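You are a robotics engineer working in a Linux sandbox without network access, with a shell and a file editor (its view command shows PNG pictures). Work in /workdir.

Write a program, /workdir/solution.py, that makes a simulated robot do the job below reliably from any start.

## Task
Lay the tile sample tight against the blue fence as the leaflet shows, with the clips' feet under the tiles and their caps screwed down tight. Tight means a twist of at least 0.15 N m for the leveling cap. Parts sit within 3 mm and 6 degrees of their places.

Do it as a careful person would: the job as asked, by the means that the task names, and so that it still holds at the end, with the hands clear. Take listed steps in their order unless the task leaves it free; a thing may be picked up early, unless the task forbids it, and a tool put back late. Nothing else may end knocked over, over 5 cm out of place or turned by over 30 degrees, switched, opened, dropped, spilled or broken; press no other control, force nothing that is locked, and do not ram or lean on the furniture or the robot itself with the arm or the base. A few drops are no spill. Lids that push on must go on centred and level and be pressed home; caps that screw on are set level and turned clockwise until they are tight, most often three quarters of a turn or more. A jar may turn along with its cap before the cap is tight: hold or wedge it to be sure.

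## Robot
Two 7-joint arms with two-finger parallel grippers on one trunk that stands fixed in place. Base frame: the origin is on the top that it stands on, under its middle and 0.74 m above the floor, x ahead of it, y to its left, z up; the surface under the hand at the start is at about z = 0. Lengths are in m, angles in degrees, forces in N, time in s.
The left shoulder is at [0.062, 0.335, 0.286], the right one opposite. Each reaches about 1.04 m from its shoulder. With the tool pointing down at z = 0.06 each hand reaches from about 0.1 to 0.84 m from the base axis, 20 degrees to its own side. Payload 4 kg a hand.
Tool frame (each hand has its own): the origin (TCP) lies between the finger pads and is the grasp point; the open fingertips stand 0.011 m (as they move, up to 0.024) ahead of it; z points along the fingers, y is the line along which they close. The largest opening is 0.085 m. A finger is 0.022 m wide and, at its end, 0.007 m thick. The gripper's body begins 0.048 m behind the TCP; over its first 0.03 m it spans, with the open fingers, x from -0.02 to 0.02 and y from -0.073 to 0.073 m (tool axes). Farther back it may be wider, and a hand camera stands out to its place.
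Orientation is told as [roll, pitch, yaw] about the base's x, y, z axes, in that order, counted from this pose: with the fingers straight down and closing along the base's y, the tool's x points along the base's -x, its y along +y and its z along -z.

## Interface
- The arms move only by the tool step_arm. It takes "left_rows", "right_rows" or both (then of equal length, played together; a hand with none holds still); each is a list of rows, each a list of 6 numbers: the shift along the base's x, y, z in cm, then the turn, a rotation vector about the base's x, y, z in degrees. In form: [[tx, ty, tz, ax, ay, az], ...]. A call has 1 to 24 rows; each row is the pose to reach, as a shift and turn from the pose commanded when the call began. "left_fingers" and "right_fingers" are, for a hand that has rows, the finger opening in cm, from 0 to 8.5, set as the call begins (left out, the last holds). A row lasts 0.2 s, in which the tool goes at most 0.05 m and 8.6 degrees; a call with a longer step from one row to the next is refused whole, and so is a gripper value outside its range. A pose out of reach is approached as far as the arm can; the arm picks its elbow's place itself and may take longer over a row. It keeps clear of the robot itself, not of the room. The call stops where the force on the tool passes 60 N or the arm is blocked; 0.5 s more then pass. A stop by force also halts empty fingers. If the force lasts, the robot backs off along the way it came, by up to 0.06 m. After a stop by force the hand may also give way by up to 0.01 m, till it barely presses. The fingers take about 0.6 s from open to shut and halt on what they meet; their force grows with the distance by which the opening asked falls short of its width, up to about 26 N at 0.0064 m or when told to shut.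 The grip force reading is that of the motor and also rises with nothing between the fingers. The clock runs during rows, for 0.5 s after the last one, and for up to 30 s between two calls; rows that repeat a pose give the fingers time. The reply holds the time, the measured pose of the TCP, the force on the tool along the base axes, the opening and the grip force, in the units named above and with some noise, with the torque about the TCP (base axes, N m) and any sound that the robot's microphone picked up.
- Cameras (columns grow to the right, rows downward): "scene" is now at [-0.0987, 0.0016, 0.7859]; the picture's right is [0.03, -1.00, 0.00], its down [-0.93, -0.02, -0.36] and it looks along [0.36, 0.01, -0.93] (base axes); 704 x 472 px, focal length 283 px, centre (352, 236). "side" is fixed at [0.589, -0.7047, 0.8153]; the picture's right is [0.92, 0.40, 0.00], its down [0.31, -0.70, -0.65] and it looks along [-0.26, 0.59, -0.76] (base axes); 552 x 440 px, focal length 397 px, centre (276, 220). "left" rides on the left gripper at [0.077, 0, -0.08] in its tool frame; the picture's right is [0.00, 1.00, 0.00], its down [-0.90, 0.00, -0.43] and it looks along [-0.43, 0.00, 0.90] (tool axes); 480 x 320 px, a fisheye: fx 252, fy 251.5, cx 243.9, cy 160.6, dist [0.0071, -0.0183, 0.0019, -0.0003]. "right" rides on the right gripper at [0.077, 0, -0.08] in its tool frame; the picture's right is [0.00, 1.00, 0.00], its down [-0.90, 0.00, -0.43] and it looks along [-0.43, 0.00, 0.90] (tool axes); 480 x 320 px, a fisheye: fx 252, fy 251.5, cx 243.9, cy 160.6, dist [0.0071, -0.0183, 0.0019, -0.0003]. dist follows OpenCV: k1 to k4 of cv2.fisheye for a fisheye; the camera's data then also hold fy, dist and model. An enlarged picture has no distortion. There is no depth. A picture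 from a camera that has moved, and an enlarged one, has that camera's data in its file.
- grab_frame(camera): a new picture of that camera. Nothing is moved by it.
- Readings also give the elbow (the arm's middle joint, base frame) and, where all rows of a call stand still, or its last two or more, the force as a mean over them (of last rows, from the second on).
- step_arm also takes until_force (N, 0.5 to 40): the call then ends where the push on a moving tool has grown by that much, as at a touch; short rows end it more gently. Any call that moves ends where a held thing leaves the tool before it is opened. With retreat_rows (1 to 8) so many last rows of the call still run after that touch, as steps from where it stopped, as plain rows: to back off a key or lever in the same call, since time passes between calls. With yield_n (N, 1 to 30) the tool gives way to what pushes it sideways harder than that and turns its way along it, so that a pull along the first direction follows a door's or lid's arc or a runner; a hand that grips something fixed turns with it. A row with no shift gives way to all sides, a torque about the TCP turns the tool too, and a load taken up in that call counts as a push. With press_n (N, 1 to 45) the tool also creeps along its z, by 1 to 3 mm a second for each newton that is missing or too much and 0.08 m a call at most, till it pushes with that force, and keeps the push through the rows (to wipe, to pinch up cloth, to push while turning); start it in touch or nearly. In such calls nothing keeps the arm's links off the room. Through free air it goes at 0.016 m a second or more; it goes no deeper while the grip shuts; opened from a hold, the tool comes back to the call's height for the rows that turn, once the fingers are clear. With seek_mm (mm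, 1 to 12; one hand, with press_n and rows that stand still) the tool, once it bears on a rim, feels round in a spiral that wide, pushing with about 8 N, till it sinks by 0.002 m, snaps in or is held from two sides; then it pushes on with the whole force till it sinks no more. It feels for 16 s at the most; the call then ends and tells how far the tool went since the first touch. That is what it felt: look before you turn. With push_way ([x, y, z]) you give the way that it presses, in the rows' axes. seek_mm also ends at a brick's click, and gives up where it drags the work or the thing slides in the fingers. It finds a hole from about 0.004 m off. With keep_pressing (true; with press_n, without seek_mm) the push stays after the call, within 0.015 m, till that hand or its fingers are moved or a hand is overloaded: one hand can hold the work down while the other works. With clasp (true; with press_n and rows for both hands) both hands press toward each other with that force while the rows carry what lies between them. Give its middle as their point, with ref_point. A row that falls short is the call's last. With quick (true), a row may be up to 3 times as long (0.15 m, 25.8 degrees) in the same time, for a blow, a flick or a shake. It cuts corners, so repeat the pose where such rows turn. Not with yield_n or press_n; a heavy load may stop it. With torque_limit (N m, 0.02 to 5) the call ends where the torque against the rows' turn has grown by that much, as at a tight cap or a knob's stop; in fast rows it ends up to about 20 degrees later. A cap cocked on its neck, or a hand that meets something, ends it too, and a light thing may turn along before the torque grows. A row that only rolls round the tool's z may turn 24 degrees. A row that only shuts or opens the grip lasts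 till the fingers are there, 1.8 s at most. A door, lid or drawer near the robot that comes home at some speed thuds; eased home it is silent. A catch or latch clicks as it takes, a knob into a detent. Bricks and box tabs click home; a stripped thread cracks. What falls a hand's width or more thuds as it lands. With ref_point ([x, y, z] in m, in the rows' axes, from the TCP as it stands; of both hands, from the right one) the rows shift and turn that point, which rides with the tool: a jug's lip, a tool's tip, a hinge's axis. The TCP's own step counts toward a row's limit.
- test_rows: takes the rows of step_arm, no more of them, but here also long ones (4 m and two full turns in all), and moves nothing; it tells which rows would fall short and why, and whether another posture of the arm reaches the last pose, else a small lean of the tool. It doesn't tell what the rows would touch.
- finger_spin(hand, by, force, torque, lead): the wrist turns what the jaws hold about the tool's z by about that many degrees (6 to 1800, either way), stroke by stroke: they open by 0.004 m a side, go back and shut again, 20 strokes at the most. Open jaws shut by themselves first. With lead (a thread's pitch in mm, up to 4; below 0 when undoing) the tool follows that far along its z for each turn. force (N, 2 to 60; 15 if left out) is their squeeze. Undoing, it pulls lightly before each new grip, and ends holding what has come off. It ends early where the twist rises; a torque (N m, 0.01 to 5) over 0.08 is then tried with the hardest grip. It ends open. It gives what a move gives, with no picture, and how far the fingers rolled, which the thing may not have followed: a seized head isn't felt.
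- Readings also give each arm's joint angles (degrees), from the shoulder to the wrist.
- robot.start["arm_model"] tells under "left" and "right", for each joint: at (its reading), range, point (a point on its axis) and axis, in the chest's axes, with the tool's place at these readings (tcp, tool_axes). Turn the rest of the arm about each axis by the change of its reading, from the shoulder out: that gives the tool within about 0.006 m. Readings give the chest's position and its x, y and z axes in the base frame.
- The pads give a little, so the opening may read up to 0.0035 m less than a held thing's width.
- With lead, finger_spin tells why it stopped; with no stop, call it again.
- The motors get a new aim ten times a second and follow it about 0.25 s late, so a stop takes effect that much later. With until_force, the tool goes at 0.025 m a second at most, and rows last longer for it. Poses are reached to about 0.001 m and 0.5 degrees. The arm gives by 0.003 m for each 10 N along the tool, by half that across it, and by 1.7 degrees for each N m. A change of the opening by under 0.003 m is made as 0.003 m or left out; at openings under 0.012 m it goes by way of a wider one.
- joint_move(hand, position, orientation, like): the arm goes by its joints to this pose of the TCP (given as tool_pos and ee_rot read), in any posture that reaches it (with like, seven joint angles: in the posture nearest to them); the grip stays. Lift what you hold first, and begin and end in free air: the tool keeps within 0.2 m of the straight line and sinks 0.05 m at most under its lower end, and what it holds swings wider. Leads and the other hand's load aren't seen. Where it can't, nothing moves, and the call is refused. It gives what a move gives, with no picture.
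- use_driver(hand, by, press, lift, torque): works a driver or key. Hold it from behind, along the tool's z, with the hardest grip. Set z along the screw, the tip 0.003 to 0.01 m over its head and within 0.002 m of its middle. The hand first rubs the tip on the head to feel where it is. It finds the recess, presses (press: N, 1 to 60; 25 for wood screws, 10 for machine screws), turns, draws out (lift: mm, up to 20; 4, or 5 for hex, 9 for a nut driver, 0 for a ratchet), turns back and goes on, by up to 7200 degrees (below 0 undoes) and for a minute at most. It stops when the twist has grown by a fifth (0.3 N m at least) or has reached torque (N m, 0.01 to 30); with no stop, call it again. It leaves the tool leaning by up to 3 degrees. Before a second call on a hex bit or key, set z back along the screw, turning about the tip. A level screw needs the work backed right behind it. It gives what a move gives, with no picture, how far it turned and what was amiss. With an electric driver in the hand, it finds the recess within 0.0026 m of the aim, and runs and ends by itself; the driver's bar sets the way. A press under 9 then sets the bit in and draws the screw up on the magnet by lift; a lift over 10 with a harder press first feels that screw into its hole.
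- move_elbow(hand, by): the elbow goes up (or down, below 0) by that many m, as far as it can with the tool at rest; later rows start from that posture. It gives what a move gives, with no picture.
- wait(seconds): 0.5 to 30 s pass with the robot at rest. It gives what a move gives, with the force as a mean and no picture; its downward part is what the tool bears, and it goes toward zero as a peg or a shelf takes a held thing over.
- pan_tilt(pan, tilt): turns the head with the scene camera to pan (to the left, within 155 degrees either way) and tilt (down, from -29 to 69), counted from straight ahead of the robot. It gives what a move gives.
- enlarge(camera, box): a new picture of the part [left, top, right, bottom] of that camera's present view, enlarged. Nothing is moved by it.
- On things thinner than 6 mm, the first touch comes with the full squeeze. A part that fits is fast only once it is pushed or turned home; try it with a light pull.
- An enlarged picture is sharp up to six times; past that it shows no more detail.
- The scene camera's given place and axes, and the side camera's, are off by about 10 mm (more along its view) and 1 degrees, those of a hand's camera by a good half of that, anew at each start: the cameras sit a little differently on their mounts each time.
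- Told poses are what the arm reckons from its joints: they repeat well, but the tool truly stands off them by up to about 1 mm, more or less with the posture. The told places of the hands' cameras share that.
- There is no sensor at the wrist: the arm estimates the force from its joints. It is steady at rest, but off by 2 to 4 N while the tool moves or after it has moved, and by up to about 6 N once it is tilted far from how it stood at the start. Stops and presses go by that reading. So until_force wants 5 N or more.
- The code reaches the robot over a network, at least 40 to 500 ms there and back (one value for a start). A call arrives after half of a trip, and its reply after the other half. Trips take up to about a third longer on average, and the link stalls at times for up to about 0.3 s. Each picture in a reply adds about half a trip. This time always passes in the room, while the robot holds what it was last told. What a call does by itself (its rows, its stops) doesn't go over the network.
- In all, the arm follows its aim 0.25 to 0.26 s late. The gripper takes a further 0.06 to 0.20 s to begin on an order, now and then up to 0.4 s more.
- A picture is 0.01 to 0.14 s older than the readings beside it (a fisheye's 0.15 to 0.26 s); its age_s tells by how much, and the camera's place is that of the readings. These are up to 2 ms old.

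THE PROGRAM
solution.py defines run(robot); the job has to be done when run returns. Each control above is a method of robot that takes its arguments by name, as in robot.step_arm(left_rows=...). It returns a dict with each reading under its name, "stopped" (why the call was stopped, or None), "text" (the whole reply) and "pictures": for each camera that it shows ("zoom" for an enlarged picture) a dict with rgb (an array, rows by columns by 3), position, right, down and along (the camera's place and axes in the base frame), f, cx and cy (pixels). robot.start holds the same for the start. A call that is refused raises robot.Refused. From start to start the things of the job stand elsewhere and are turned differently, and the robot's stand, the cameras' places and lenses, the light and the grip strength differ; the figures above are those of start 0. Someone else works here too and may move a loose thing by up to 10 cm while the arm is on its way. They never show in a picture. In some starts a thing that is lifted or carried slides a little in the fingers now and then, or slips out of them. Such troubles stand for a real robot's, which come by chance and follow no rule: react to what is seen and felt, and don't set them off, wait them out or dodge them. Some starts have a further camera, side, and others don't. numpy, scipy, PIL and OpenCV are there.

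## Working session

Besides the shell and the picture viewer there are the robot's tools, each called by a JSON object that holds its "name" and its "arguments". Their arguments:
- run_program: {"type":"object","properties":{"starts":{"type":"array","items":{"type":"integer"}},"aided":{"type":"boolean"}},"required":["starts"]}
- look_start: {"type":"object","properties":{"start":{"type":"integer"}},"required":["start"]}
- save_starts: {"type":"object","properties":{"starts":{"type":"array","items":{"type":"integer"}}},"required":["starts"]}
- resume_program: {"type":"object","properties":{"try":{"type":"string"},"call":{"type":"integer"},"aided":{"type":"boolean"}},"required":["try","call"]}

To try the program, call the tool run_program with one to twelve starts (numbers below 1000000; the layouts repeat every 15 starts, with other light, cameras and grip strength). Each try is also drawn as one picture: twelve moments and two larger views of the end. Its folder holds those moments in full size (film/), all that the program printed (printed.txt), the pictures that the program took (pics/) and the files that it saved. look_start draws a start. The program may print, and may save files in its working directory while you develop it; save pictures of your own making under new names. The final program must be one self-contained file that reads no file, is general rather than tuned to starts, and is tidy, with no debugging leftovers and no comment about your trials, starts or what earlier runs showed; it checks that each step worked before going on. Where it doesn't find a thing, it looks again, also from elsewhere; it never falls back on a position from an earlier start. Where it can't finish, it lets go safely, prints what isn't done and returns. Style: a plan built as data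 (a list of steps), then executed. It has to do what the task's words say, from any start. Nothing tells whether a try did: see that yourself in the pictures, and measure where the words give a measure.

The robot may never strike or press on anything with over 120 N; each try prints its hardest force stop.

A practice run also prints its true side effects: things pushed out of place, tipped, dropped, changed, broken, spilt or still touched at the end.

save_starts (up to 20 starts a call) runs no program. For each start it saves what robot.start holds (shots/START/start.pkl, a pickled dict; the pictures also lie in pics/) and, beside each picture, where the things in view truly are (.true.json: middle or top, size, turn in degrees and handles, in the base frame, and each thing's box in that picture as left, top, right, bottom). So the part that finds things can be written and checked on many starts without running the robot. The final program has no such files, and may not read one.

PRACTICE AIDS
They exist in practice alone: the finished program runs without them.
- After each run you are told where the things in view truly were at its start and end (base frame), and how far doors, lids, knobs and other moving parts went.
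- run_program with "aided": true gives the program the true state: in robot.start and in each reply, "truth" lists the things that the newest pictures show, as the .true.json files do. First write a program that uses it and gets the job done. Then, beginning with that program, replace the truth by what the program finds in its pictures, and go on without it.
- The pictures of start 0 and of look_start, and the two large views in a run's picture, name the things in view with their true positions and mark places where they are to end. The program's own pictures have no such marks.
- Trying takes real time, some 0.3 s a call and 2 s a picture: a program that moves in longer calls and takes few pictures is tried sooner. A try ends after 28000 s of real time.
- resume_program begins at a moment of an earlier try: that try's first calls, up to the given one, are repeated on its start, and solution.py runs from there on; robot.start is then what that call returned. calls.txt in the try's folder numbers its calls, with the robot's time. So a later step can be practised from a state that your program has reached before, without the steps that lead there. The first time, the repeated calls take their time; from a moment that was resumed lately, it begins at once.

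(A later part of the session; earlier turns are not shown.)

```bash
cd /workdir && cat src/20_vision.py; grep -n -iE "start [0-9]|trial|earlier run|debug|TODO|open\(|pickle|truth" solution.py
```

```text
# --------------------------------------------------------------------------------------- vision

USUAL_TABLE_COLOUR = np.array([119.0, 105.0, 83.0])


def ramp(value, low, high):
    return np.clip((value - low) / (high - low), 0, 1).astype(np.float32)


def core(tint):
    """Blur spreads a strong tint. This is one where it has about half of its strength nearby, or more."""
    return ramp(tint / np.maximum(cv2.dilate(tint, np.ones((5, 5), np.uint8)), 1e-3), 0.2, 0.6)


def nudge(change, about):
    """The small motion [x, y, z, rotation vector] about a point."""
    return shift(*(about + change[:3])) @ turn(*change[3:]) @ shift(*-np.asarray(about))


class View:
    """A picture and the camera that took it. The camera sits on a carrier, a hand or the head."""

    def __init__(self, picture, carrier, told=None, time=0.0):
        self.rgb = picture["rgb"].astype(np.float32)
        self.carrier = carrier
        self.time = time - picture.get("age_s", 0.0)
        self.told = self.told_pose(picture) if told is None else told
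        self.focal = np.array([picture["f"], picture.get("fy", picture["f"])], float)
        self.centre = np.array([picture["cx"], picture["cy"]], float) - 0.5
        self.dist = picture.get("dist")
        self.clear = np.ones(self.rgb.shape[:2], np.float32)
        self.set_table_colour(USUAL_TABLE_COLOUR)
        self.correct(np.eye(4))

    @staticmethod
    def told_pose(picture):
        pose = shift(*picture["position"])
        u, _, v = np.linalg.svd(np.array([picture["right"], picture["down"], picture["along"]]).T)
        pose[:3, :3] = u @ v
        return pose

    def set_table_colour(self, colour):
        self.table_colour, self.maps = colour, {}
        return colour

    def correct(self, mount):
        """Allows for the camera's error of mounting, a small motion in the carrier's frame."""
        self.pose = self.carrier @ mount @ inv(self.carrier) @ self.told
        self.origin = self.pose[:3, 3]
        return self

    def bend(self, angle):
        return 1 + sum(k * angle ** (2 * i + 2) for i, k in enumerate(self.dist))

    def project(self, points):
        local = (np.asarray(points, float) - self.origin) @ self.pose[:3, :3]
        if self.dist is None:
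            return local[..., :2] / np.maximum(local[..., 2:], 1e-3) * self.focal + self.centre
        radius = np.maximum(np.linalg.norm(local[..., :2], axis=-1, keepdims=True), 1e-9)
        angle = np.minimum(np.arctan2(radius, local[..., 2:]), 1.5)
        return local[..., :2] * angle * self.bend(angle) / radius * self.focal + self.centre

    def on_plane(self, pixels, z):
        """Where the rays through these pixels meet the height z."""
        m = (np.asarray(pixels, float) - self.centre) / self.focal
        depth = np.ones(m.shape[:-1] + (1,))
        if self.dist is not None:
            angle = radius = np.maximum(np.linalg.norm(m, axis=-1, keepdims=True), 1e-9)
            for _ in range(6):
                angle = radius / self.bend(angle)
            m, depth = m * np.sin(angle) / radius, np.cos(angle)
        rays = np.concatenate([m, depth], -1) @ self.pose[:3, :3].T
        return self.origin + rays * (z - self.origin[2]) / np.minimum(rays[..., 2:], -1e-3)

    def frame(self, point, half):
        """A box inside the picture that reaches `half` pixels round a point, if it can."""
        size = np.array(self.rgb.shape[1::-1])
        half = np.minimum(half, size / 2)
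        middle = np.clip(self.project(point), half, size - half)
        return np.r_[middle - half, middle + half].round().astype(int).tolist()

    def read(self, image, pixels):
        """The image's values at these pixels; zero outside the picture."""
        shape = pixels.shape[:-1]
        grid = np.clip(pixels, -9, 9000).astype(np.float32).reshape(-1, shape[-1], 2)
        if len(grid) > 30000:
            grid = grid.reshape(shape[0], -1, 2)
        values = cv2.remap(image, grid[..., 0], grid[..., 1], cv2.INTER_LINEAR)
        return values.reshape(shape + image.shape[2:])

    def silhouette(self, bodies, grow=0):
        """The mask of the pixels that these convex bodies cover."""
        mask = np.zeros(self.clear.shape, np.uint8)
        for body in bodies:
            a, b = np.triu_indices(len(body))
            mix = np.linspace(0, 1, 7)[:, None, None]
            points = (mix * body[a] + (1 - mix) * body[b]).reshape(-1, 3)
            points = points[(points - self.origin) @ self.pose[:3, 2] > 0.01]
            if len(points) > 2:
                pixels = np.clip(self.project(points), -5000, 5000).round().astype(np.int32)
                cv2.fillConvexPoly(mask, cv2.convexHull(pixels), 1)
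        return cv2.dilate(mask, np.ones((2 * grow + 1,) * 2, np.uint8))

    def hide(self, bodies, grow=2):
        """Leaves out of all measurements what lies behind these bodies."""
        self.clear = self.clear * (1 - self.silhouette(bodies, grow))
        return self

    def scale(self, point):
        """The size of a pixel at this point."""
        return np.linalg.norm(point - self.origin) / self.focal[0]

    def without(self, parts):
        """The same picture with these parts left out of all measurements."""
        view = copy.copy(self)
        for part in parts:
            view.hide(part.bodies, int(np.ceil(0.003 / self.scale(part.middle))))
        return view

    def likeness(self, colour):
        """How much each pixel has this colour, from 0 to 1, judged against the table's colour."""
        if not self.maps:
            smooth = cv2.GaussianBlur(self.rgb, (0, 0), 0.7)
            r, g, b = np.moveaxis(smooth / self.table_colour + 0.04, -1, 0)
            total, red, yellow = r + g + b, r - np.maximum(g, b), np.minimum(r, g) - b
            warm, cool = np.log(r / g), np.log(b / g)
            lit = ramp(total, 0.55, 0.8)
            self.maps = {
                "red": ramp(red / total, 0.05, 0.14),
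                "yellow": ramp(yellow / total, 0.04, 0.13),
                "green": ramp(-warm, 0.12, 0.20) * ramp(-cool, -0.36, -0.28) * lit,
                "blue": ramp(cool - warm, 0.55, 0.80) * ramp(cool, 0.33, 0.45),
                "cream": (ramp(total, 3.3, 3.9) * ramp(cool, 0.04, 0.10) * ramp(-cool, -0.34, -0.27)
                          * ramp(warm, -0.22, -0.15)),
                "table": ramp(-abs(warm), -0.09, -0.05) * ramp(-abs(cool), -0.13, -0.08) * lit}
            self.maps["sharp red"] = self.maps["red"] * core(red)
            self.maps["sharp yellow"] = self.maps["yellow"] * core(yellow)
        return self.maps[colour]


class TopView:
    """A square of a level plane, drawn as seen from straight above."""

    def __init__(self, view, middle, half, z, cell=0.004):
        self.view, self.cell = view, cell
        self.corner = np.asarray(middle[:2]) - half
        steps = np.arange(int(2 * half / cell)) * cell
        x, y = np.meshgrid(self.corner[0] + steps, self.corner[1] + steps)
        self.pixels = view.project(np.dstack([x, y, np.full_like(x, z)]))
        self.clear = view.read(view.clear, self.pixels)

    def draw(self, colour):
        return self.view.read(self.view.likeness(colour), self.pixels) * self.clear

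    def point(self, cell):
        return self.corner + np.asarray(cell) * self.cell

    def stencil(self, rectangles, yaw, half, grow=0.0):
        """The (x range, y range) rectangles, turned about the middle of a square image."""
        n = int(half / self.cell)
        image = np.zeros((2 * n + 1,) * 2, np.uint8)
        for xs, ys in rectangles:
            points = box((xs[0] - grow, xs[1] + grow), (ys[0] - grow, ys[1] + grow), [0])
            cells = apply(turn(z=yaw), points[[0, 1, 3, 2]])[:, :2] / self.cell + n
            cv2.fillConvexPoly(image, (cells * 16).round().astype(np.int32), 1, shift=4)
        return image.astype(np.float32)

    def match(self, colour, rectangles, yaws, least):
        """Yields, the best first, the (x, y, yaw) where the rectangles have that colour and
        their surroundings don't."""
        image = self.draw(colour)
        half = max(np.hypot(x, y) for xs, ys in rectangles for x in xs for y in ys) + 0.03

        def mean(kernel):
            kernel = kernel / kernel.sum()
            seen = cv2.filter2D(self.clear, -1, kernel, borderType=cv2.BORDER_CONSTANT)
            total = cv2.filter2D(image, -1, kernel, borderType=cv2.BORDER_CONSTANT)
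            return total / np.maximum(seen, 0.6)

        best, best_yaw = np.zeros_like(image), np.zeros_like(image)
        for yaw in yaws if image.sum() > 50 else []:
            inner, near, far = (self.stencil(rectangles, yaw, half, g) for g in (-0.003, 0.002, 0.014))
            score = mean(inner) - mean(far - near)
            best_yaw[score > best] = yaw
            best = np.maximum(best, score)
        while best.max() > least:
            row, column = np.unravel_index(best.argmax(), best.shape)
            yaw = best_yaw[row, column]
            yield (*self.point([column, row]), yaw)
            taken = self.stencil(rectangles, yaw, half, 0.02)
            rows, columns = np.nonzero(taken)
            best[np.clip(rows + row - len(taken) // 2, 0, len(best) - 1),
                 np.clip(columns + column - len(taken) // 2, 0, len(best) - 1)] = 0


def outline(view, pieces, pose, spacing):
    """Points on the outline of convex pieces, in their own frame, and its normals in the picture."""
    toward = apply(pose, np.vstack(pieces).mean(0)) - view.origin
    aim = Rotation.align_vectors([[0, 0, 1]], [toward])[0].as_matrix()

    def flatten(points):
        local = (apply(pose, points) - view.origin) @ aim.T
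        return (local[:, :2] / np.maximum(local[:, 2:], 1e-3)).astype(np.float32)

    rims = [p[cv2.convexHull(flatten(p) * 1000, returnPoints=False)[:, 0]] for p in pieces]
    points, ahead = [], []
    for rim in rims:
        ends = np.roll(rim, -1, 0)
        lengths = np.linalg.norm(ends - rim, axis=1)
        marks = np.arange(spacing / 2, lengths.sum(), spacing)
        edge = np.searchsorted(np.cumsum(lengths), marks)
        way = (ends - rim)[edge] / lengths[edge, None]
        samples = ends[edge] - way * (np.cumsum(lengths)[edge] - marks)[:, None]
        free = np.ones(len(samples), bool)
        for other in (r for r in rims if r is not rim):
            a = flatten(other)
            side, offset = np.roll(a, -1, 0) - a, flatten(samples)[:, None] - a
            free &= (side[:, 0] * offset[..., 1] - side[:, 1] * offset[..., 0]).min(1) < 0
        points.append(samples[free])
        ahead.append(samples[free] + way[free] * 1e-4)
    points, ahead = np.vstack(points), np.vstack(ahead)
    tangents = view.project(apply(pose, ahead)) - view.project(apply(pose, points))
    tangents /= np.maximum(np.linalg.norm(tangents, axis=1, keepdims=True), 1e-9)
    return points, tangents[:, ::-1] * [1, -1]


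def find_edges(view, kind, pixels, normals, reach, size):
    """Looks for the part's edge along each normal, up to `reach` pixels of this size either way.

    Returns the offsets, which points have an edge, and which could be seen at all."""
    steps = np.arange(-reach - 1.5, reach + 1.6, 0.5)
    lines = pixels[:, None] + steps[None, :, None] * normals[:, None]
    clear = view.read(view.clear, lines) > 0.99
    if kind.is_tile:
        # The glaze is even, so its edge is the first marked change on the way out.
        profile = np.log(view.read(view.rgb, lines) + 25)
        profile = cv2.GaussianBlur(profile, (7, 1), 1.2)
        change = profile[:, 4:] - profile[:, :-4]
        grey = change.mean(-1, keepdims=True)
        slope = np.linalg.norm(2.5 * (change - grey) + 0.6 * grey, axis=-1) * clear[:, 4:]
        strong = slope >= np.maximum(0.07, 0.35 * slope.max(1, keepdims=True))
        strong &= np.maximum.accumulate(view.read(view.likeness(kind.colour), lines), axis=1)[:, :-4] > 0.3
    else:
        tint = view.likeness(kind.colour if size > 0.002 else "sharp " + kind.colour)
        profile = cv2.GaussianBlur(view.read(tint, lines), (5, 1), 0.8)
        slope = (profile[:, :-4] - profile[:, 4:]) * clear[:, 4:]
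        rank = slope * np.exp(-0.5 * (steps[2:-2] / (reach + 1)) ** 2)
        strong = (slope > 0.25) & (rank >= 0.85 * rank.max(1, keepdims=True))
    peak = strong[:, 1:-1] & (slope[:, 1:-1] >= slope[:, :-2]) & (slope[:, 1:-1] > slope[:, 2:])
    at, row = peak.argmax(1) + 1, np.arange(len(pixels))
    before, top, after = (slope[row, at + d] for d in (-1, 0, 1))
    offsets = steps[at + 2] + 0.25 * (before - after) / np.minimum(before - 2 * top + after, -1e-6)
    seen = clear[:, len(steps) // 2 - 3:len(steps) // 2 + 4].all(1)
    return offsets, peak.any(1) & clear[row, at] & clear[row, np.minimum(at + 6, len(steps) - 1)], seen


ON_A_LEVEL = np.diag([0.01, 0.01, 0.0, 0.0, 0.0, 15.0])[[0, 1, 5]]
ANY_WAY = np.diag([0.005, 0.005, 0.005, 10.0, 10.0, 10.0])


@dataclass
class Fit:
    pose: np.ndarray
    agreement: float = 0.0      # share of the outline in sight that lies on an edge
    in_sight: float = 0.0       # share of the outline that is in sight

    @property
    def good(self):
        return self.agreement > 0.6 and self.in_sight > 0.4


def fit(views, kind, pose, freedoms=ON_A_LEVEL, doubt=0.008):
    """Moves a part's model till its outline lies on the edges in the pictures.

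    Each row of `freedoms` is a motion that the part may have made, at its usual size, about its
    middle and in the base's axes. `doubt` is how far off the outline may be at first."""
    middle = apply(pose, kind.middle)
    amounts = np.zeros(len(freedoms))
    spacing = 0.005 if kind.is_tile else 0.0015

    def moved(values):
        return nudge(values @ freedoms, middle) @ pose

    result = Fit(pose)
    for reach in np.geomspace(doubt, min(doubt, 0.0012), 6):
        now = moved(amounts)
        rates, misses, close, seen, ends = [], [], [], [], []
        for view in views:
            size = view.scale(middle)
            points, normals = outline(view, kind.pieces, now, spacing)
            if kind.veiled:
                shown = ((points < kind.veiled[0]) | (points > kind.veiled[1])).any(1)
                points, normals = points[shown], normals[shown]
            pixels = view.project(apply(now, points))
            offsets, found, visible = find_edges(view, kind, pixels, normals, max(2, round(reach / size)), size)
            unit = max(1.0, 0.00025 / size)
            rate = [((view.project(apply(moved(amounts + 0.01 * e), points)) - pixels) * normals).sum(1)
                    for e in np.eye(len(amounts))]
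            rates.append(np.transpose(rate)[found] * 100 / unit)
            misses.append(offsets[found] / unit)
            close.append((found & (abs(offsets) < max(1.3, 0.0008 / size)))[visible])
            seen.append(visible)
            ends.append(np.trunc(points[visible, 1] / kind.pieces[0][:, 1].max() * 1.001))
        rates, misses = np.vstack(rates), np.concatenate(misses)
        if len(misses) < 8:
            return Fit(now)
        step = np.zeros(len(amounts))
        for _ in range(8):
            left = misses - rates @ step
            weights = 0.3 / (1 + (left / max(0.5, np.median(abs(left)))) ** 2)
            step = np.linalg.solve((rates.T * weights) @ rates + np.eye(len(step)),
                                   (rates.T * weights) @ misses - amounts)
        amounts = amounts + step
        close, ends = np.concatenate(close), np.concatenate(ends)
        result = Fit(moved(amounts), close.sum() / max(1, len(close)), np.concatenate(seen).mean())
        if kind.is_tile and not any(close[ends == end].sum() > max(3, 0.6 * (ends == end).sum()) for end in (-1, 1)):
            result.agreement = 0.0      # the long sides alone don't tell where a tile is
    return result


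class Patch:
    """The largest patch of a kind's colour that a picture shows near a point, beside the known parts."""

    WAYS = lathe((1.0, 0.0), sides=12)[:, :2].T

    def __init__(self, view, kind, point, known):
        self.view, self.scale = view, view.scale(point)
        mask = (view.likeness(kind.colour) * view.clear > 0.5).astype(np.uint8)
        distance = cv2.distanceTransform(1 - mask, cv2.DIST_L2, 3) * self.scale
        self.distance = np.minimum(distance, np.where(view.clear > 0.5, 0.03, 0.002)).astype(np.float32)
        mask *= view.without(known).clear > 0.5
        labels = cv2.connectedComponents(cv2.morphologyEx(mask, cv2.MORPH_OPEN, np.ones((3, 3), np.uint8)))[1]
        pixels, labels = np.argwhere(labels)[:, ::-1], labels[labels > 0]
        near = np.linalg.norm(pixels - view.project(point), axis=1) * self.scale < 0.025 + kind.size[1] / 4
        own = pixels[labels == np.bincount(labels[near], minlength=1).argmax()]
        self.extent = (own @ self.WAYS).max(0, initial=-np.inf)

    def mismatch(self, bodies):
        """For each set of points, how far it strays from the colour and falls short of covering the patch."""
        pixels = self.view.project(bodies)
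        astray = self.view.read(self.distance - 0.002, pixels).mean(1) + 0.002
        return astray + np.maximum(0, self.extent - (pixels @ self.WAYS).max(1)).mean(1) * self.scale / 2


def locate(views, kind, point, known, climbers=200):
    """Fits a part that lies near a point, in any way, to pictures from several sides. It is none of the known ones.

    Many poses wander toward where they match its patch of colour; the best are fitted to the edges."""
    def mismatch(turns, middles):
        points = (body - kind.middle) @ turns.as_matrix().transpose(0, 2, 1) + middles[:, None]
        return sum(patch.mismatch(points) for patch in patches) + np.maximum(0, -points[..., 2].min(1) - 0.002)

    def checked(pose):
        """Each picture may be off a little by itself."""
        fits = [fit([view], kind, pose, ANY_WAY[:3] / 8, doubt=0.002) for view in views]
        return Fit(pose, np.mean([f.agreement for f in fits]), np.mean([f.in_sight for f in fits]))

    random, patches = np.random.default_rng(0), [Patch(view, kind, point, known) for view in views]
    inner = filled(*np.transpose(kind.pieces[0][[0, -1]]), 0.025) if kind.is_tile else kind.cloud[::3]
    body = np.vstack([inner] + [piece[::1 + 2 * (len(piece) > 8)] for piece in kind.pieces])
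    turns = Rotation.from_rotvec(random.uniform(-np.pi, np.pi, (climbers, 3)) * (UP if kind.is_tile else 1))
    middles = point + random.normal(0, kind.size[1] / 5, (climbers, 3)) * [1, 1, 0.1]
    best = mismatch(turns, middles)
    for size in np.geomspace(1, 0.05, 150):
        steps = random.normal(0, size, (2, climbers, 3)) * (random.random((2, climbers, 3)) < 0.5)
        new_turns = Rotation.from_rotvec(steps[0] * (0.2 if kind.is_tile else 0.7)) * turns
        new_middles = middles + steps[1] * 0.012
        new = mismatch(new_turns, new_middles)
        turns = Rotation.from_quat(np.where((new < best)[:, None], new_turns.as_quat(), turns.as_quat()))
        middles, best = np.where((new < best)[:, None], new_middles, middles), np.minimum(new, best)
    poses = []
    for i in np.argsort(best)[:climbers // 3]:
        pose = shift(*middles[i]) @ turn(*turns[i].as_rotvec(degrees=True)) @ shift(*-kind.middle)
        if len(poses) < 5 and all(cKDTree(apply(p, body)).query(apply(pose, body))[0].max() > 0.008 for p in poses):
            poses.append(pose)
    fits = [checked(fit(views, kind, pose, ANY_WAY, doubt=0.004).pose) for pose in poses]
    if kind.is_tile:        # over others of its colour, only its edges tell where it ends
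        fits += [checked(fit(views, kind, f.pose @ shift(y=along), ANY_WAY, doubt=0.004).pose)
                 for f in fits[:2] for along in spread(-0.035, 0.035, 0.007)]
    else:
        fits.append(checked(fit(views, kind, find_lying(views[0], kind, point).pose).pose))
    fits = [f for f in fits if not any(Part(kind, f.pose).coincides(part) for part in known)]
    return max(fits, key=lambda f: f.agreement * f.in_sight, default=Fit(poses[0]))


def colour_share(view, part):
    """The share of the part's silhouette that shows its colour."""
    mask = view.silhouette(part.bodies) * view.clear
    return (view.likeness(part.kind.colour) * mask).sum() / max(1.0, mask.sum())


def common_colour(views, points):
    """The colour of the tint that one camera's pictures show most often at these points."""
    colours = np.vstack([v.read(v.rgb * v.clear[..., None], v.project(points)) for v in views])
    colours = colours[colours.min(1) > 20]
    if len(colours) < 30:
        return views[0].table_colour
    tints = np.log(colours / colours[:, 1:2])
    usual = tints[cKDTree(tints).query_ball_point(tints, 0.04, return_length=True).argmax()]
    return np.median(colours[np.linalg.norm(tints - usual, axis=1) < 0.08], axis=0)


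def find_board(view):
    """The board's rough pose from its L of blue fences, or None."""
    top = TopView(view, (0.3, 0.0), 0.75, FENCE_TOP, cell=0.005)
    about_middle = [tuple(np.subtract(r, m) for r, m in zip(fence, BOARD_MIDDLE)) for fence in FENCES]
    for colour in (USUAL_TABLE_COLOUR, common_colour([view], filled((0.1, 0.6), (-0.45, 0.45), (0, 0), 0.015))):
        view.set_table_colour(colour)
        for x, y, yaw in top.match("blue", about_middle, np.arange(0, 360, 3), 0.6):
            return flat(x, y, 0, yaw) @ shift(*-BOARD_MIDDLE[:2])
    return None


def find_screws(view, board):
    """The fence's white screws in a picture, as (index, pixel) pairs."""
    blue = (view.likeness("blue") > 0.5).astype(np.uint8)
    contours, nesting = cv2.findContours(blue, cv2.RETR_CCOMP, cv2.CHAIN_APPROX_NONE)
    spots = []
    for contour, links in zip(contours, nesting[0] if contours else []):
        if links[3] < 0 or len(contour) < 8:
            continue
        across = np.ptp(view.on_plane(contour[:, 0], FENCE_TOP), axis=0)[:2]
        mask = cv2.drawContours(np.zeros_like(blue), [contour], -1, 1, -1)
        red = view.rgb[..., 0]
        low = np.median(red[cv2.dilate(mask, np.ones((5, 5), np.uint8)) > mask])
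        high = red[mask > 0].max()
        if across.min() > 0.004 and across.max() < 0.018 and high > low + 35:
            moments = cv2.moments(mask * np.clip((red - low) / (high - low) - 0.2, 0, 0.6))
            spots.append([moments["m10"] / moments["m00"], moments["m01"] / moments["m00"]])
    if not spots:
        return []
    errors = view.on_plane(spots, FENCE_TOP)[:, None, :2] - apply(board, SCREWS)[:, :2]
    near = errors[np.linalg.norm(errors, axis=-1) < (0.05 if len(spots) > 1 else 0.012)]
    groups = [np.argwhere(np.linalg.norm(errors - e, axis=-1) < 0.016) for e in near]
    best = max(groups, key=len, default=[])
    return [(screw, np.array(spots[spot])) for spot, screw in best] if len(best) >= min(2, len(spots)) else []


def solve_mount(sightings, board, pivot, board_is_known=False):
    """A camera's error of mounting and the board's pose, from (view, screws) pairs.

    Returns them and the typical miss, in metres on the board."""
    usual = np.array([0.007] * 3 + [0.8] * 3 + [0.03, 0.03, 3.0]) * np.r_[[1] * 6, [not board_is_known] * 3]

    def unpack(x):
        x = x * usual
        return nudge(x[:6], pivot), board @ flat(x[6], x[7], 0, x[8])

    def misses(x):
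        mount, pose = unpack(x)
        screws = apply(pose, SCREWS)
        return np.concatenate([(view.correct(mount).on_plane(pixel, FENCE_TOP) - screws[i])[:2]
                               for view, found in sightings for i, pixel in found])

    x = least_squares(lambda x: np.r_[misses(x) / 0.0004, x / 2], np.zeros(9), loss="soft_l1").x
    return (*unpack(x), np.median(abs(misses(x))))


def table_colour(views, board):
    """The table's colour as one camera shows it, from a band around the board."""
    band = filled((-0.02, 0.28), (-0.10, 0.36), (0, 0), 0.01)
    return common_colour(views, apply(board, band[(band[:, 0] > 0.24) | (abs(band[:, 1] - BOARD_MIDDLE[1]) > 0.19)]))


def find_table(view, board):
    """The corners of the part of the table that the picture shows."""
    middle = apply(board, BOARD_MIDDLE)
    top = TopView(view, middle, 0.9, 0.0, cell=0.008)
    mask = cv2.morphologyEx((top.draw("table") > 0.5).astype(np.uint8), cv2.MORPH_OPEN, np.ones((6, 6)))
    _, labels, stats, _ = cv2.connectedComponentsWithStats(mask)
    large = 1 + np.flatnonzero(stats[1:, cv2.CC_STAT_AREA] > 0.25 * stats[1:, cv2.CC_STAT_AREA].max(initial=0))
    points = np.vstack([top.point(np.argwhere(np.isin(labels, large))[:, ::-1]), middle[:2]])
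    return cv2.convexHull(points.astype(np.float32))[:, 0]


def find_leaflet(view, board):
    """The leaflet's pose: where the table shows just outside its outline and not inside it."""
    def border(margin):
        up = np.linspace(0.05, 0.5, 10)
        sides = [np.c_[-LEAFLET_LEAN * up, np.full(10, s * (LEAFLET_WIDTH / 2 + margin)), LEAFLET_HEIGHT * up]
                 for s in (-1, 1)]
        return np.vstack(sides + [box([margin], np.linspace(-0.2, 0.2, 20), [0.0])])

    places = apply(board, filled((-0.25, -0.02), (-0.15, 0.40), (0, 0), 0.006))
    best = (-np.inf, None)
    for yaw in heading(board) + np.arange(-45, 46, 1.5):
        outer, inner = (view.read(view.likeness("table"),
                                  view.project(places[:, None] + apply(turn(z=yaw), border(m)))).mean(1)
                        for m in (0.007, -0.007))
        score = outer - inner
        if score.max() > best[0]:
            best = (score.max(), flat(*places[score.argmax()], yaw))
    return best[1]


def guess_tiles(view, kind, middle, half):
    top = TopView(view, middle, half, kind.size[2])
    rectangle = tuple((-s / 2, s / 2) for s in kind.size[:2])
    found = top.match(kind.colour, [rectangle], np.arange(0, 180, 5), 0.5)
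    return [[flat(x, y, 0, yaw)] for x, y, yaw in itertools.islice(found, 6)]


def colour_spots(view, kind, z):
    """Yields the middle, taken to be at the height z, and the area of each patch of a kind's colour."""
    mask = (view.likeness(kind.colour) * view.clear > 0.5).astype(np.uint8)
    mask = cv2.morphologyEx(mask, cv2.MORPH_OPEN if kind.is_tile else cv2.MORPH_CLOSE, np.ones((3, 3), np.uint8))
    _, _, stats, middles = cv2.connectedComponentsWithStats(mask)
    for area, pixel in zip(stats[1:, cv2.CC_STAT_AREA], middles[1:]):
        point = view.on_plane(pixel, z)
        yield point, area * view.scale(point) ** 2


def guess_small_parts(view, kind):
    return [[flat(*point[:2], 0, yaw) for yaw in np.arange(0, kind.period, 30)]
            for point, area in colour_spots(view, kind, 0.011) if 0.0003 < area < 0.003]


def find_lying(view, kind, point):
    """Fits a clip or cap that lies on its side on the table, near a point."""
    def on_spot(pose):
        pixels = np.argwhere(view.silhouette(Part(kind, pose).bodies))[:, ::-1]
        return shift(*spot - view.on_plane(pixels.mean(0), spot[2])) @ pose if len(pixels) else pose

    spot = min((spot for spot, area in colour_spots(view, kind, 0.008) if area > 0.0002),
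               key=lambda spot: np.linalg.norm(spot - point), default=point)
    fits = []
    for about in np.eye(3)[:2]:
        side = min((kind.grounded(turn(*about * angle) @ shift(*-kind.middle)) for angle in range(90, 115)),
                   key=lambda pose: apply(pose, kind.middle)[2])
        fits += [fit([view], kind, on_spot(flat(*spot[:2], 0, yaw) @ side), doubt=0.005) for yaw in range(0, 360, 15)]
    return max(fits, key=lambda f: f.agreement * f.in_sight * colour_share(view, Part(kind, f.pose)) ** 2)


def stands_on_table(view, part):
    """Whether the table shows around the part."""
    body = [apply(part.pose, corners(part.kind.bounds))]
    ring = (view.silhouette(body, round(0.016 / view.scale(part.middle))) - view.silhouette(body, 1)) * view.clear
    return (view.likeness("table") * ring).sum() > 0.25 * ring.sum()


def is_gone(view, part):
    """Whether the bare table shows where the part was."""
    pixels = view.project(part.cloud)
    return (view.read(view.likeness("table") * view.clear, pixels) > 0.5).mean() > 0.7


def find_parts(view, middle, half, known):
    """The parts that stand on the table within `half` of a point."""
    parts = []
    for kind in KINDS:
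        guesses = guess_tiles(view, kind, middle, half + 0.1) if kind.is_tile else guess_small_parts(view, kind)
        guesses += [[part.pose] for part in known if part.kind is kind]
        for poses in guesses:
            if (np.linalg.norm(poses[0][:2, 3] - middle[:2]) > half
                    or any(p.kind is kind and apart(p.pose, poses[0]) < 0.02 for p in parts)):
                continue
            best = max((fit([view], kind, pose) for pose in poses), key=lambda f: f.agreement)
            part = Part(kind, best.pose)
            if best.good and colour_share(view, part) > 0.45 and stands_on_table(view, part):
                parts.append(part)
    return parts
```

{"name": "run_program", "arguments": {"starts": [310,311,312,313,314]}}

```text
start 310: the program ran to its end; ended at 1696 s after 1045 calls; force stops 0; side effects: none; picture: runs/060_start310/film.png
truly, at the start (base frame, m): short green floor tile middle [0.359, 0.449, 0.005], turned -170.0 degrees; short green floor tile middle [0.529, 0.578, 0.005], turned 101.0 degrees; short green floor tile middle [0.511, 0.395, 0.005], turned 50.0 degrees; short green floor tile middle [0.665, 0.477, 0.005], turned -101.0 degrees; long cream floor tile middle [0.667, 0.311, 0.005], turned 49.0 degrees; leveling clip middle [0.104, 0.15, 0.023], turned -67.0 degrees; leveling clip middle [0.171, 0.064, 0.023], turned -161.0 degrees; leveling clip middle [0.084, 0.044, 0.023], turned 36.0 degrees; leveling clip middle [0.037, -0.118, 0.023], turned 42.0 degrees; leveling cap middle [0.293, -0.001, 0.014], turned -162.0 degrees; leveling cap middle [0.268, -0.102, 0.014], turned 161.0 degrees; leveling cap middle [0.195, -0.126, 0.014], turned -143.0 degrees; leveling cap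 middle [0.112, -0.263, 0.014], turned 33.0 degrees; tile leaflet middle [0.575, -0.061, 0.133], turned -145.0 degrees
truly, at the end (base frame, m): short green floor tile middle [0.403, 0.251, 0.02], turned 45.0 degrees; short green floor tile middle [0.478, 0.176, 0.02], turned -135.0 degrees; short green floor tile middle [0.315, 0.162, 0.02], turned 45.0 degrees; short green floor tile middle [0.39, 0.088, 0.02], turned -135.0 degrees; long cream floor tile middle [0.397, 0.169, 0.02], turned 45.0 degrees; leveling clip middle [0.422, 0.232, 0.036], turned 43.0 degrees; leveling clip middle [0.46, 0.195, 0.036], turned -135.0 degrees; leveling clip middle [0.334, 0.144, 0.036], turned 42.0 degrees; leveling clip middle [0.371, 0.107, 0.036], turned 44.0 degrees; leveling cap middle [0.46, 0.195, 0.039], turned -10.0 degrees; leveling cap middle [0.371, 0.107, 0.039], turned -13.0 degrees; leveling cap middle [0.422, 0.232, 0.039], turned 56.0 degrees; leveling cap middle [0.334, 0.144, 0.039], turned 103.0 degrees; shirt leaflet middle [0.609, -0.819, 0.133], turned 135.0 degrees
Setback in "lay green tile 2 of the first row": the green tile slipped out of the fingers.
Setback in "lay green tile 2 of the first row": the green tile slipped out of the fingers.
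Setback in "lay green tile 1 of the last row": the green tile came to rest on something.
Setback in "lay green tile 1 of the last row": the green tile came to rest on something.
Setback in "lay green tile 1 of the last row": the green tile came to rest on something.
Setback in "lay green tile 1 of the last row": the green tile slipped out of the fingers.
Setback in "put on cap 3 and run it down": the cap slipped out of the fingers.
Cap 1 is down and holds a twist of 0.26 N m.
Cap 2 is down and holds a twist of 0.25 N m.
Cap 3 is down and holds a twist of 0.29 N m.
Cap 4 is down and holds a twist of 0.33 N m.
The sample is laid and its caps are tight.

start 311: the program ran to its end; ended at 1294 s after 823 calls; force stops 0; side effects: none; picture: runs/060_start311/film.png
truly, at the start (base frame, m): short green floor tile middle [0.085, 0.153, 0.005], turned -5.0 degrees; short green floor tile middle [0.201, 0.476, 0.005], turned -52.0 degrees; short green floor tile middle [0.254, 0.307, 0.005], turned -78.0 degrees; short green floor tile middle [0.335, 0.467, 0.005], turned -82.0 degrees; long cream floor tile middle [0.419, 0.428, 0.005], turned -88.0 degrees; leveling clip middle [0.111, -0.164, 0.023], turned 31.0 degrees; leveling clip middle [0.217, -0.23, 0.023], turned 42.0 degrees; leveling clip middle [0.329, -0.303, 0.023], turned -147.0 degrees; leveling clip middle [0.319, -0.386, 0.023], turned -51.0 degrees; leveling cap middle [0.441, -0.116, 0.014], turned -157.0 degrees; leveling cap middle [0.354, -0.244, 0.014], turned -97.0 degrees; leveling cap middle [0.497, -0.208, 0.014], turned -126.0 degrees; leveling cap middle [0.451, -0.414, 0.014], turned -165.0 degrees; tile leaflet middle [0.612, 0.105, 0.133], turned -96.0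 degrees
truly, at the end (base frame, m): short green floor tile middle [0.363, -0.012, 0.02], turned 90.0 degrees; short green floor tile middle [0.258, -0.013, 0.02], turned 90.0 degrees; short green floor tile middle [0.258, 0.113, 0.02], turned -90.0 degrees; short green floor tile middle [0.363, 0.112, 0.02], turned 90.0 degrees; long cream floor tile middle [0.311, 0.05, 0.02], turned 90.0 degrees; leveling clip middle [0.284, 0.113, 0.036], turned 89.0 degrees; leveling clip middle [0.284, -0.012, 0.036], turned 88.0 degrees; leveling clip middle [0.337, 0.113, 0.036], turned -92.0 degrees; leveling clip middle [0.337, -0.011, 0.036], turned 90.0 degrees; leveling cap middle [0.337, 0.113, 0.039], turned -130.0 degrees; leveling cap middle [0.284, -0.012, 0.039], turned 96.0 degrees; leveling cap middle [0.284, 0.113, 0.039], turned 83.0 degrees; leveling cap middle [0.337, -0.011, 0.039], turned 43.0 degrees
Cap 1 is down and holds a twist of 0.30 N m.
Cap 2 is down and holds a twist of 0.38 N m.
Cap 3 is down and holds a twist of 0.27 N m.
Cap 4 is down and holds a twist of 0.28 N m.
The sample is laid and its caps are tight.

start 312: the program ran to its end; ended at 1295 s after 821 calls; force stops 0; side effects: none; picture: runs/060_start312/film.png
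truly, at the start (base frame, m): short green floor tile middle [0.209, 0.285, 0.005], turned 142.0 degrees; short green floor tile middle [0.102, 0.5, 0.005], turned 46.0 degrees; short green floor tile middle [0.321, 0.305, 0.005], turned -86.0 degrees; short green floor tile middle [0.252, 0.479, 0.005], turned -102.0 degrees; long cream floor tile middle [0.457, 0.412, 0.005], turned -84.0 degrees; leveling clip middle [0.213, -0.147, 0.023], turned -82.0 degrees; leveling clip middle [0.138, -0.226, 0.023], turned 65.0 degrees; leveling clip middle [0.158, -0.325, 0.023], turned -53.0 degrees; leveling clip middle [0.117, -0.451, 0.023], turned -102.0 degrees; leveling cap middle [0.343, -0.219, 0.014], turned 53.0 degrees; leveling cap middle [0.409, -0.279, 0.014], turned -111.0 degrees; leveling cap middle [0.31, -0.335, 0.014], turned -50.0 degrees; leveling cap middle [0.475, -0.341, 0.014], turned -18.0 degrees; tile leaflet middle [0.59, 0.051, 0.133], turned -96.0 degrees
truly, at the end (base frame, m): short green floor tile middle [0.258, 0.112, 0.02], turned -90.0 degrees; short green floor tile middle [0.258, -0.014, 0.02], turned -90.0 degrees; short green floor tile middle [0.363, -0.012, 0.02], turned 90.0 degrees; short green floor tile middle [0.363, 0.112, 0.02], turned 90.0 degrees; long cream floor tile middle [0.311, 0.05, 0.02], turned 90.0 degrees; leveling clip middle [0.337, 0.113, 0.036], turned -90.0 degrees; leveling clip middle [0.337, -0.012, 0.036], turned 90.0 degrees; leveling clip middle [0.284, 0.112, 0.036], turned -92.0 degrees; leveling clip middle [0.285, -0.013, 0.036], turned 87.0 degrees; leveling cap middle [0.337, 0.113, 0.039], turned 113.0 degrees; leveling cap middle [0.284, 0.112, 0.039], turned 112.0 degrees; leveling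 cap middle [0.285, -0.013, 0.039], turned 159.0 degrees; leveling cap middle [0.337, -0.012, 0.039], turned 178.0 degrees
Cap 1 is down and holds a twist of 0.29 N m.
Cap 2 is down and holds a twist of 0.28 N m.
Cap 3 is down and holds a twist of 0.28 N m.
Cap 4 is down and holds a twist of 0.32 N m.
The sample is laid and its caps are tight.

start 313: the program ran to its end; ended at 1412 s after 886 calls; force stops 0; side effects: none; picture: runs/060_start313/film.png
truly, at the start (base frame, m): short green floor tile middle [0.46, 0.461, 0.005], turned -159.0 degrees; short green floor tile middle [0.549, 0.615, 0.005], turned 57.0 degrees; short green floor tile middle [0.593, 0.339, 0.005], turned -137.0 degrees; short green floor tile middle [0.685, 0.571, 0.005], turned 80.0 degrees; long cream floor tile middle [0.671, 0.304, 0.005], turned -133.0 degrees; leveling clip middle [0.158, -0.008, 0.023], turned 162.0 degrees; leveling clip middle [0.023, 0.168, 0.023], turned -65.0 degrees; leveling clip middle [0.135, -0.13, 0.023], turned 10.0 degrees; leveling clip middle [-0.066, -0.086, 0.023], turned 127.0 degrees; leveling cap middle [0.171, 0.107, 0.014], turned -27.0 degrees; leveling cap middle [0.257, 0.028, 0.014], turned -50.0 degrees; leveling cap middle [0.278, -0.108, 0.014], turned -16.0 degrees; leveling cap middle [0.181, -0.261, 0.014], turned -3.0 degrees; tile leaflet middle [0.575, -0.021, 0.133], turned -130.0 degrees
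truly, at the end (base frame, m): short green floor tile middle [0.389, 0.088, 0.02], turned -135.0 degrees; short green floor tile middle [0.478, 0.176, 0.02], turned 45.0 degrees; short green floor tile middle [0.314, 0.162, 0.02], turned 45.0 degrees; short green floor tile middle [0.403, 0.251, 0.02], turned -135.0 degrees; long cream floor tile middle [0.397, 0.169, 0.02], turned -135.0 degrees; leveling clip middle [0.371, 0.107, 0.036], turned -136.0 degrees; leveling clip middle [0.334, 0.144, 0.036], turned 42.0 degrees; leveling clip middle [0.459, 0.195, 0.036], turned 45.0 degrees; leveling clip middle [0.422, 0.232, 0.036], turned -138.0 degrees; leveling cap middle [0.422, 0.232, 0.039], turned 164.0 degrees; leveling cap middle [0.459, 0.195, 0.039], turned 69.0 degrees; leveling cap middle [0.371, 0.107, 0.039], turned 170.0 degrees; leveling cap middle [0.334, 0.144, 0.039], turned 113.0 degrees; shirt leaflet middle [0.609, -0.819, 0.133], turned 135.0 degrees
Setback in "lay green tile 1 of the first row": the green tile is no longer where it was.
Setback in "lay green tile 1 of the last row": the green tile slipped out of the fingers.
Cap 1 is down and holds a twist of 0.28 N m.
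Cap 2 is down and holds a twist of 0.32 N m.
Cap 3 is down and holds a twist of 0.29 N m.
Cap 4 is down and holds a twist of 0.27 N m.
The sample is laid and its caps are tight.

start 314: the program ran to its end; ended at 1443 s after 905 calls; force stops 0; side effects: none; picture: runs/060_start314/film.png
truly, at the start (base frame, m): short green floor tile middle [0.091, 0.242, 0.005], turned -175.0 degrees; short green floor tile middle [0.127, 0.479, 0.005], turned 87.0 degrees; short green floor tile middle [0.281, 0.404, 0.005], turned -97.0 degrees; short green floor tile middle [0.303, 0.607, 0.005], turned -92.0 degrees; long cream floor tile middle [0.411, 0.474, 0.005], turned -89.0 degrees; leveling clip middle [0.253, -0.066, 0.023], turned 17.0 degrees; leveling clip middle [0.143, -0.058, 0.023], turned 140.0 degrees; leveling clip middle [0.24, -0.154, 0.023], turned -26.0 degrees; leveling clip middle [0.234, -0.346, 0.023], turned 7.0 degrees; leveling cap middle [0.326, -0.045, 0.014], turned -15.0 degrees; leveling cap middle [0.469, -0.139, 0.014], turned 92.0 degrees; leveling cap middle [0.341, -0.228, 0.014], turned 4.0 degrees; leveling cap middle [0.405, -0.306, 0.014], turned -114.0 degrees; tile leaflet middle [0.576, 0.184, 0.133], turned -94.0 degrees
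truly, at the end (base frame, m): short green floor tile middle [0.259, 0.088, 0.02], turned -91.0 degrees; short green floor tile middle [0.258, 0.213, 0.02], turned -90.0 degrees; short green floor tile middle [0.363, 0.088, 0.02], turned 90.0 degrees; short green floor tile middle [0.363, 0.213, 0.02], turned 90.0 degrees; long cream floor tile middle [0.311, 0.15, 0.02], turned 90.0 degrees; leveling clip middle [0.337, 0.212, 0.036], turned 89.0 degrees; leveling clip middle [0.284, 0.213, 0.036], turned -93.0 degrees; leveling clip middle [0.337, 0.087, 0.036], turned 90.0 degrees; leveling clip middle [0.285, 0.088, 0.036], turned 88.0 degrees; leveling cap middle [0.337, 0.212, 0.039], turned 1.0 degrees; leveling cap middle [0.337, 0.087, 0.039], turned 177.0 degrees; leveling cap middle [0.285, 0.088, 0.039], turned -131.0 degrees; leveling cap middle [0.284, 0.213, 0.039], turned 104.0 degrees
Setback in "lay green tile 2 of the first row": the green tile slipped out of the fingers.
Setback in "slide clip 1 under the first row": the clip slipped out of the fingers.
Setback in "slide clip 2 under the first row": the clip slipped out of the fingers.
Cap 1 is down and holds a twist of 0.28 N m.
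Cap 2 is down and holds a twist of 0.27 N m.
Cap 3 is down and holds a twist of 0.31 N m.
Cap 4 is down and holds a twist of 0.27 N m.
The sample is laid and its caps are tight.
```

View /workdir/runs/060_start310/film.png

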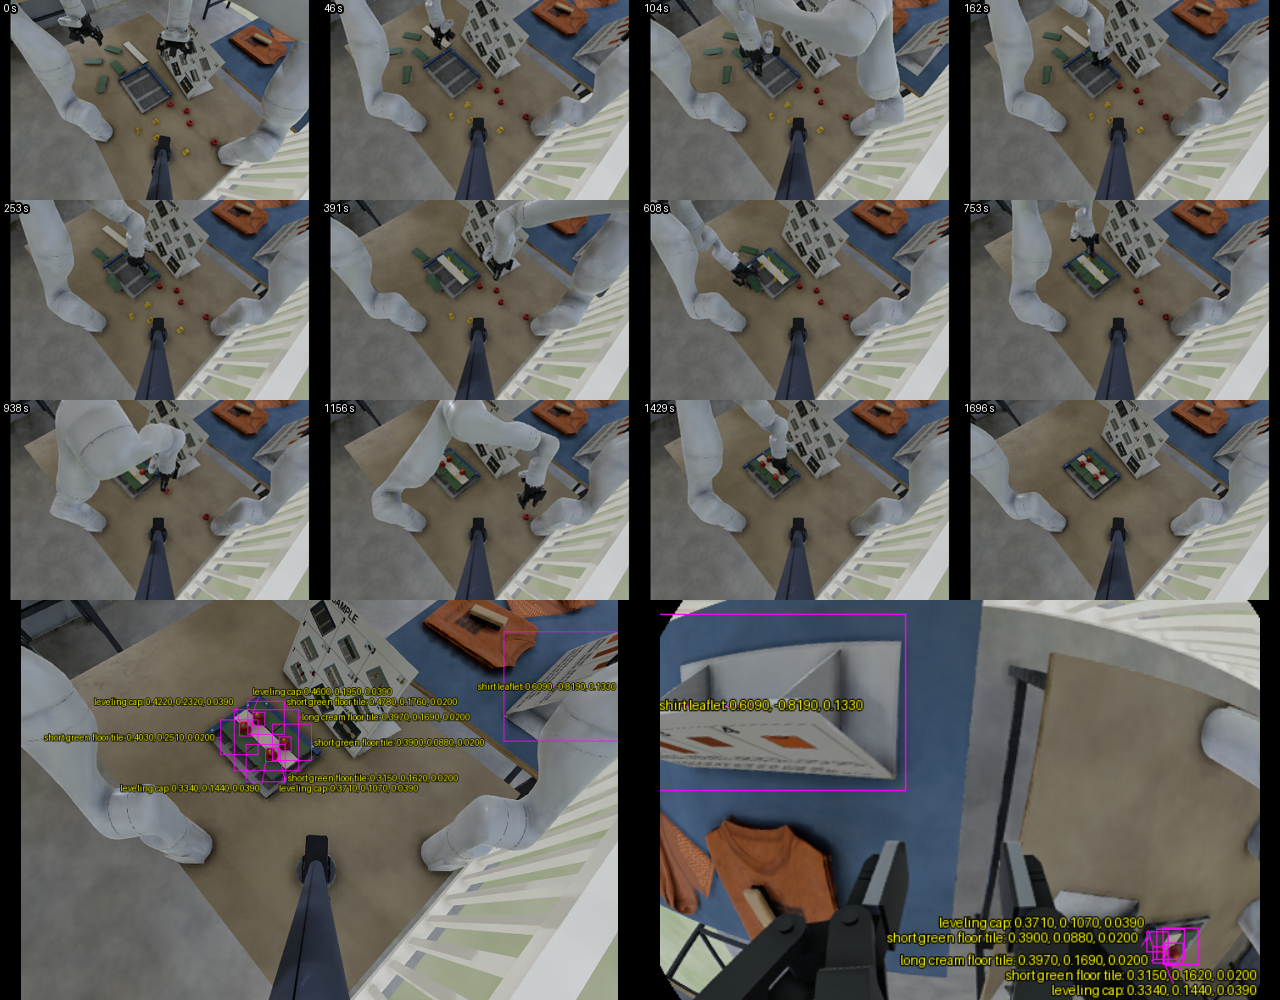

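```bash
cd /workdir && cp solution.py /tmp/solution_v9.py; head -c 1500 runs/060_start310/calls.txt; echo; grep -n -iE "stop|left the" runs/060_start310/calls.txt | head -60 | cut -c1-260; ls runs/060_start310/pics | grep png | tr '\n' ' '
```

```text
1 1.4 s step_arm
2 1.6 s test_rows
3 4.3 s step_arm
4 5.3 s step_arm
5 5.5 s test_rows
6 10.9 s step_arm
7 16.3 s step_arm
8 19.1 s move_elbow
9 20.3 s pan_tilt
10 20.4 s grab_frame
11 23.6 s enlarge
12 25.8 s test_rows
13 29.5 s step_arm
14 29.7 s grab_frame
15 30.0 s test_rows
16 33.8 s step_arm
17 34.0 s grab_frame
18 34.5 s test_rows
19 38.3 s step_arm
20 38.5 s grab_frame
21 39.1 s test_rows
22 41.4 s step_arm
23 41.5 s grab_frame
24 43.4 s move_elbow
25 43.7 s test_rows
26 45.9 s step_arm
27 46.1 s grab_frame
28 46.8 s test_rows
29 52.2 s step_arm
30 52.4 s grab_frame
31 53.2 s test_rows
32 55.8 s step_arm
33 56.0 s grab_frame
34 58.3 s move_elbow
35 58.5 s test_rows
36 61.3 s step_arm
37 62.0 s test_rows
38 67.6 s step_arm
39 70.3 s step_arm
40 70.4 s grab_frame
41 70.8 s test_rows
42 74.6 s step_arm
43 74.8 s grab_frame
44 76.6 s move_elbow
45 76.8 s test_rows
46 80.6 s step_arm
47 80.8 s grab_frame
48 81.3 s test_rows
49 83.4 s step_arm
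50 83.5 s grab_frame
51 85.4 s move_elbow
52 85.6 s test_rows
53 87.7 s step_arm
54 87.8 s grab_frame
55 88.5 s test_rows
56 94.0 s step_arm
57 94.1 s grab_frame
58 94.8 s test_rows
59 96.9 s step_arm
60 97.0 s grab_frame
61 98.9 s test_rows
62 104.4 s step_arm
63 109.8 s step_arm
64 110.9 s step_arm
65 112.0 s pan_tilt
66 112.2 s grab_frame
67 112.4 s enlarge
68 119.4 s test_rows
69 121.7 s step_arm
70 121.8 s grab_frame
71 124.6 s step_arm
72 124.8 s grab_frame
73 126.1 s step_arm
74 127.9 s step_arm
75 129.5 s step_arm
76 130.4 s t
000_left.png 000_right.png 000_scene.png 000_side.png 013_scene.png 014_zoom.png 018_left.png 022_left.png 025_left.png 029_left.png 034_left.png 038_left.png 041_left.png 050_right.png 054_right.png 059_right.png 062_right.png 067_right.png 071_right.png 074_right.png 082_scene.png 083_zoom.png 087_left.png 089_left.png 098_left.png 1012_zoom.png 1015_left.png 1023_left.png 1026_zoom.png 1070_zoom.png 1073_left.png 1099_left.png 1107_left.png 123_left.png 126_left.png 128_left.png 139_left.png 143_left.png 146_left.png 148_left.png 157_left.png 160_left.png 164_left.png 167_left.png 170_left.png 172_left.png 179_left.png 203_left.png 207_left.png 209_zoom.png 215_zoom.png 227_zoom.png 231_left.png 233_zoom.png 239_zoom.png 251_zoom.png 254_zoom.png 256_zoom.png 263_zoom.png 286_left.png 295_right.png 297_zoom.png 303_zoom.png 315_zoom.png 318_right.png 320_zoom.png 327_zoom.png 338_zoom.png 347_left.png 349_left.png 355_left.png 365_left.png 373_left.png 375_left.png 382_left.png 390_left.png 397_left.png 399_left.png 407_left.png 419_left.png 422_left.png 426_left.png 429_left.png 433_scene.png 434_zoom.png 437_left.png 440_left.png 443_left.png 446_left.png 450_left.png 457_left.png 466_left.png 469_left.png 472_left.png 475_zoom.png 478_zoom.png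 481_left.png 484_left.png 490_left.png 512_left.png 515_left.png 517_left.png 523_left.png 545_left.png 548_left.png 550_zoom.png 558_zoom.png 569_zoom.png 589_zoom.png 593_left.png 595_zoom.png 603_zoom.png 614_zoom.png 634_zoom.png 638_left.png 640_zoom.png 649_left.png 652_zoom.png 654_zoom.png 658_zoom.png 663_zoom.png 671_zoom.png 678_zoom.png 682_zoom.png 692_right.png 695_zoom.png 698_zoom.png 703_zoom.png 707_right.png 710_right.png 713_right.png 716_right.png 719_right.png 722_right.png 724_zoom.png 732_zoom.png 750_zoom.png 773_zoom.png 777_left.png 779_zoom.png 785_zoom.png 792_left.png 794_zoom.png 800_zoom.png 811_zoom.png 831_zoom.png 834_left.png 842_left.png 845_zoom.png 886_zoom.png 889_left.png 898_left.png 901_zoom.png 961_zoom.png 964_left.png 973_left.png 976_zoom.png 
```

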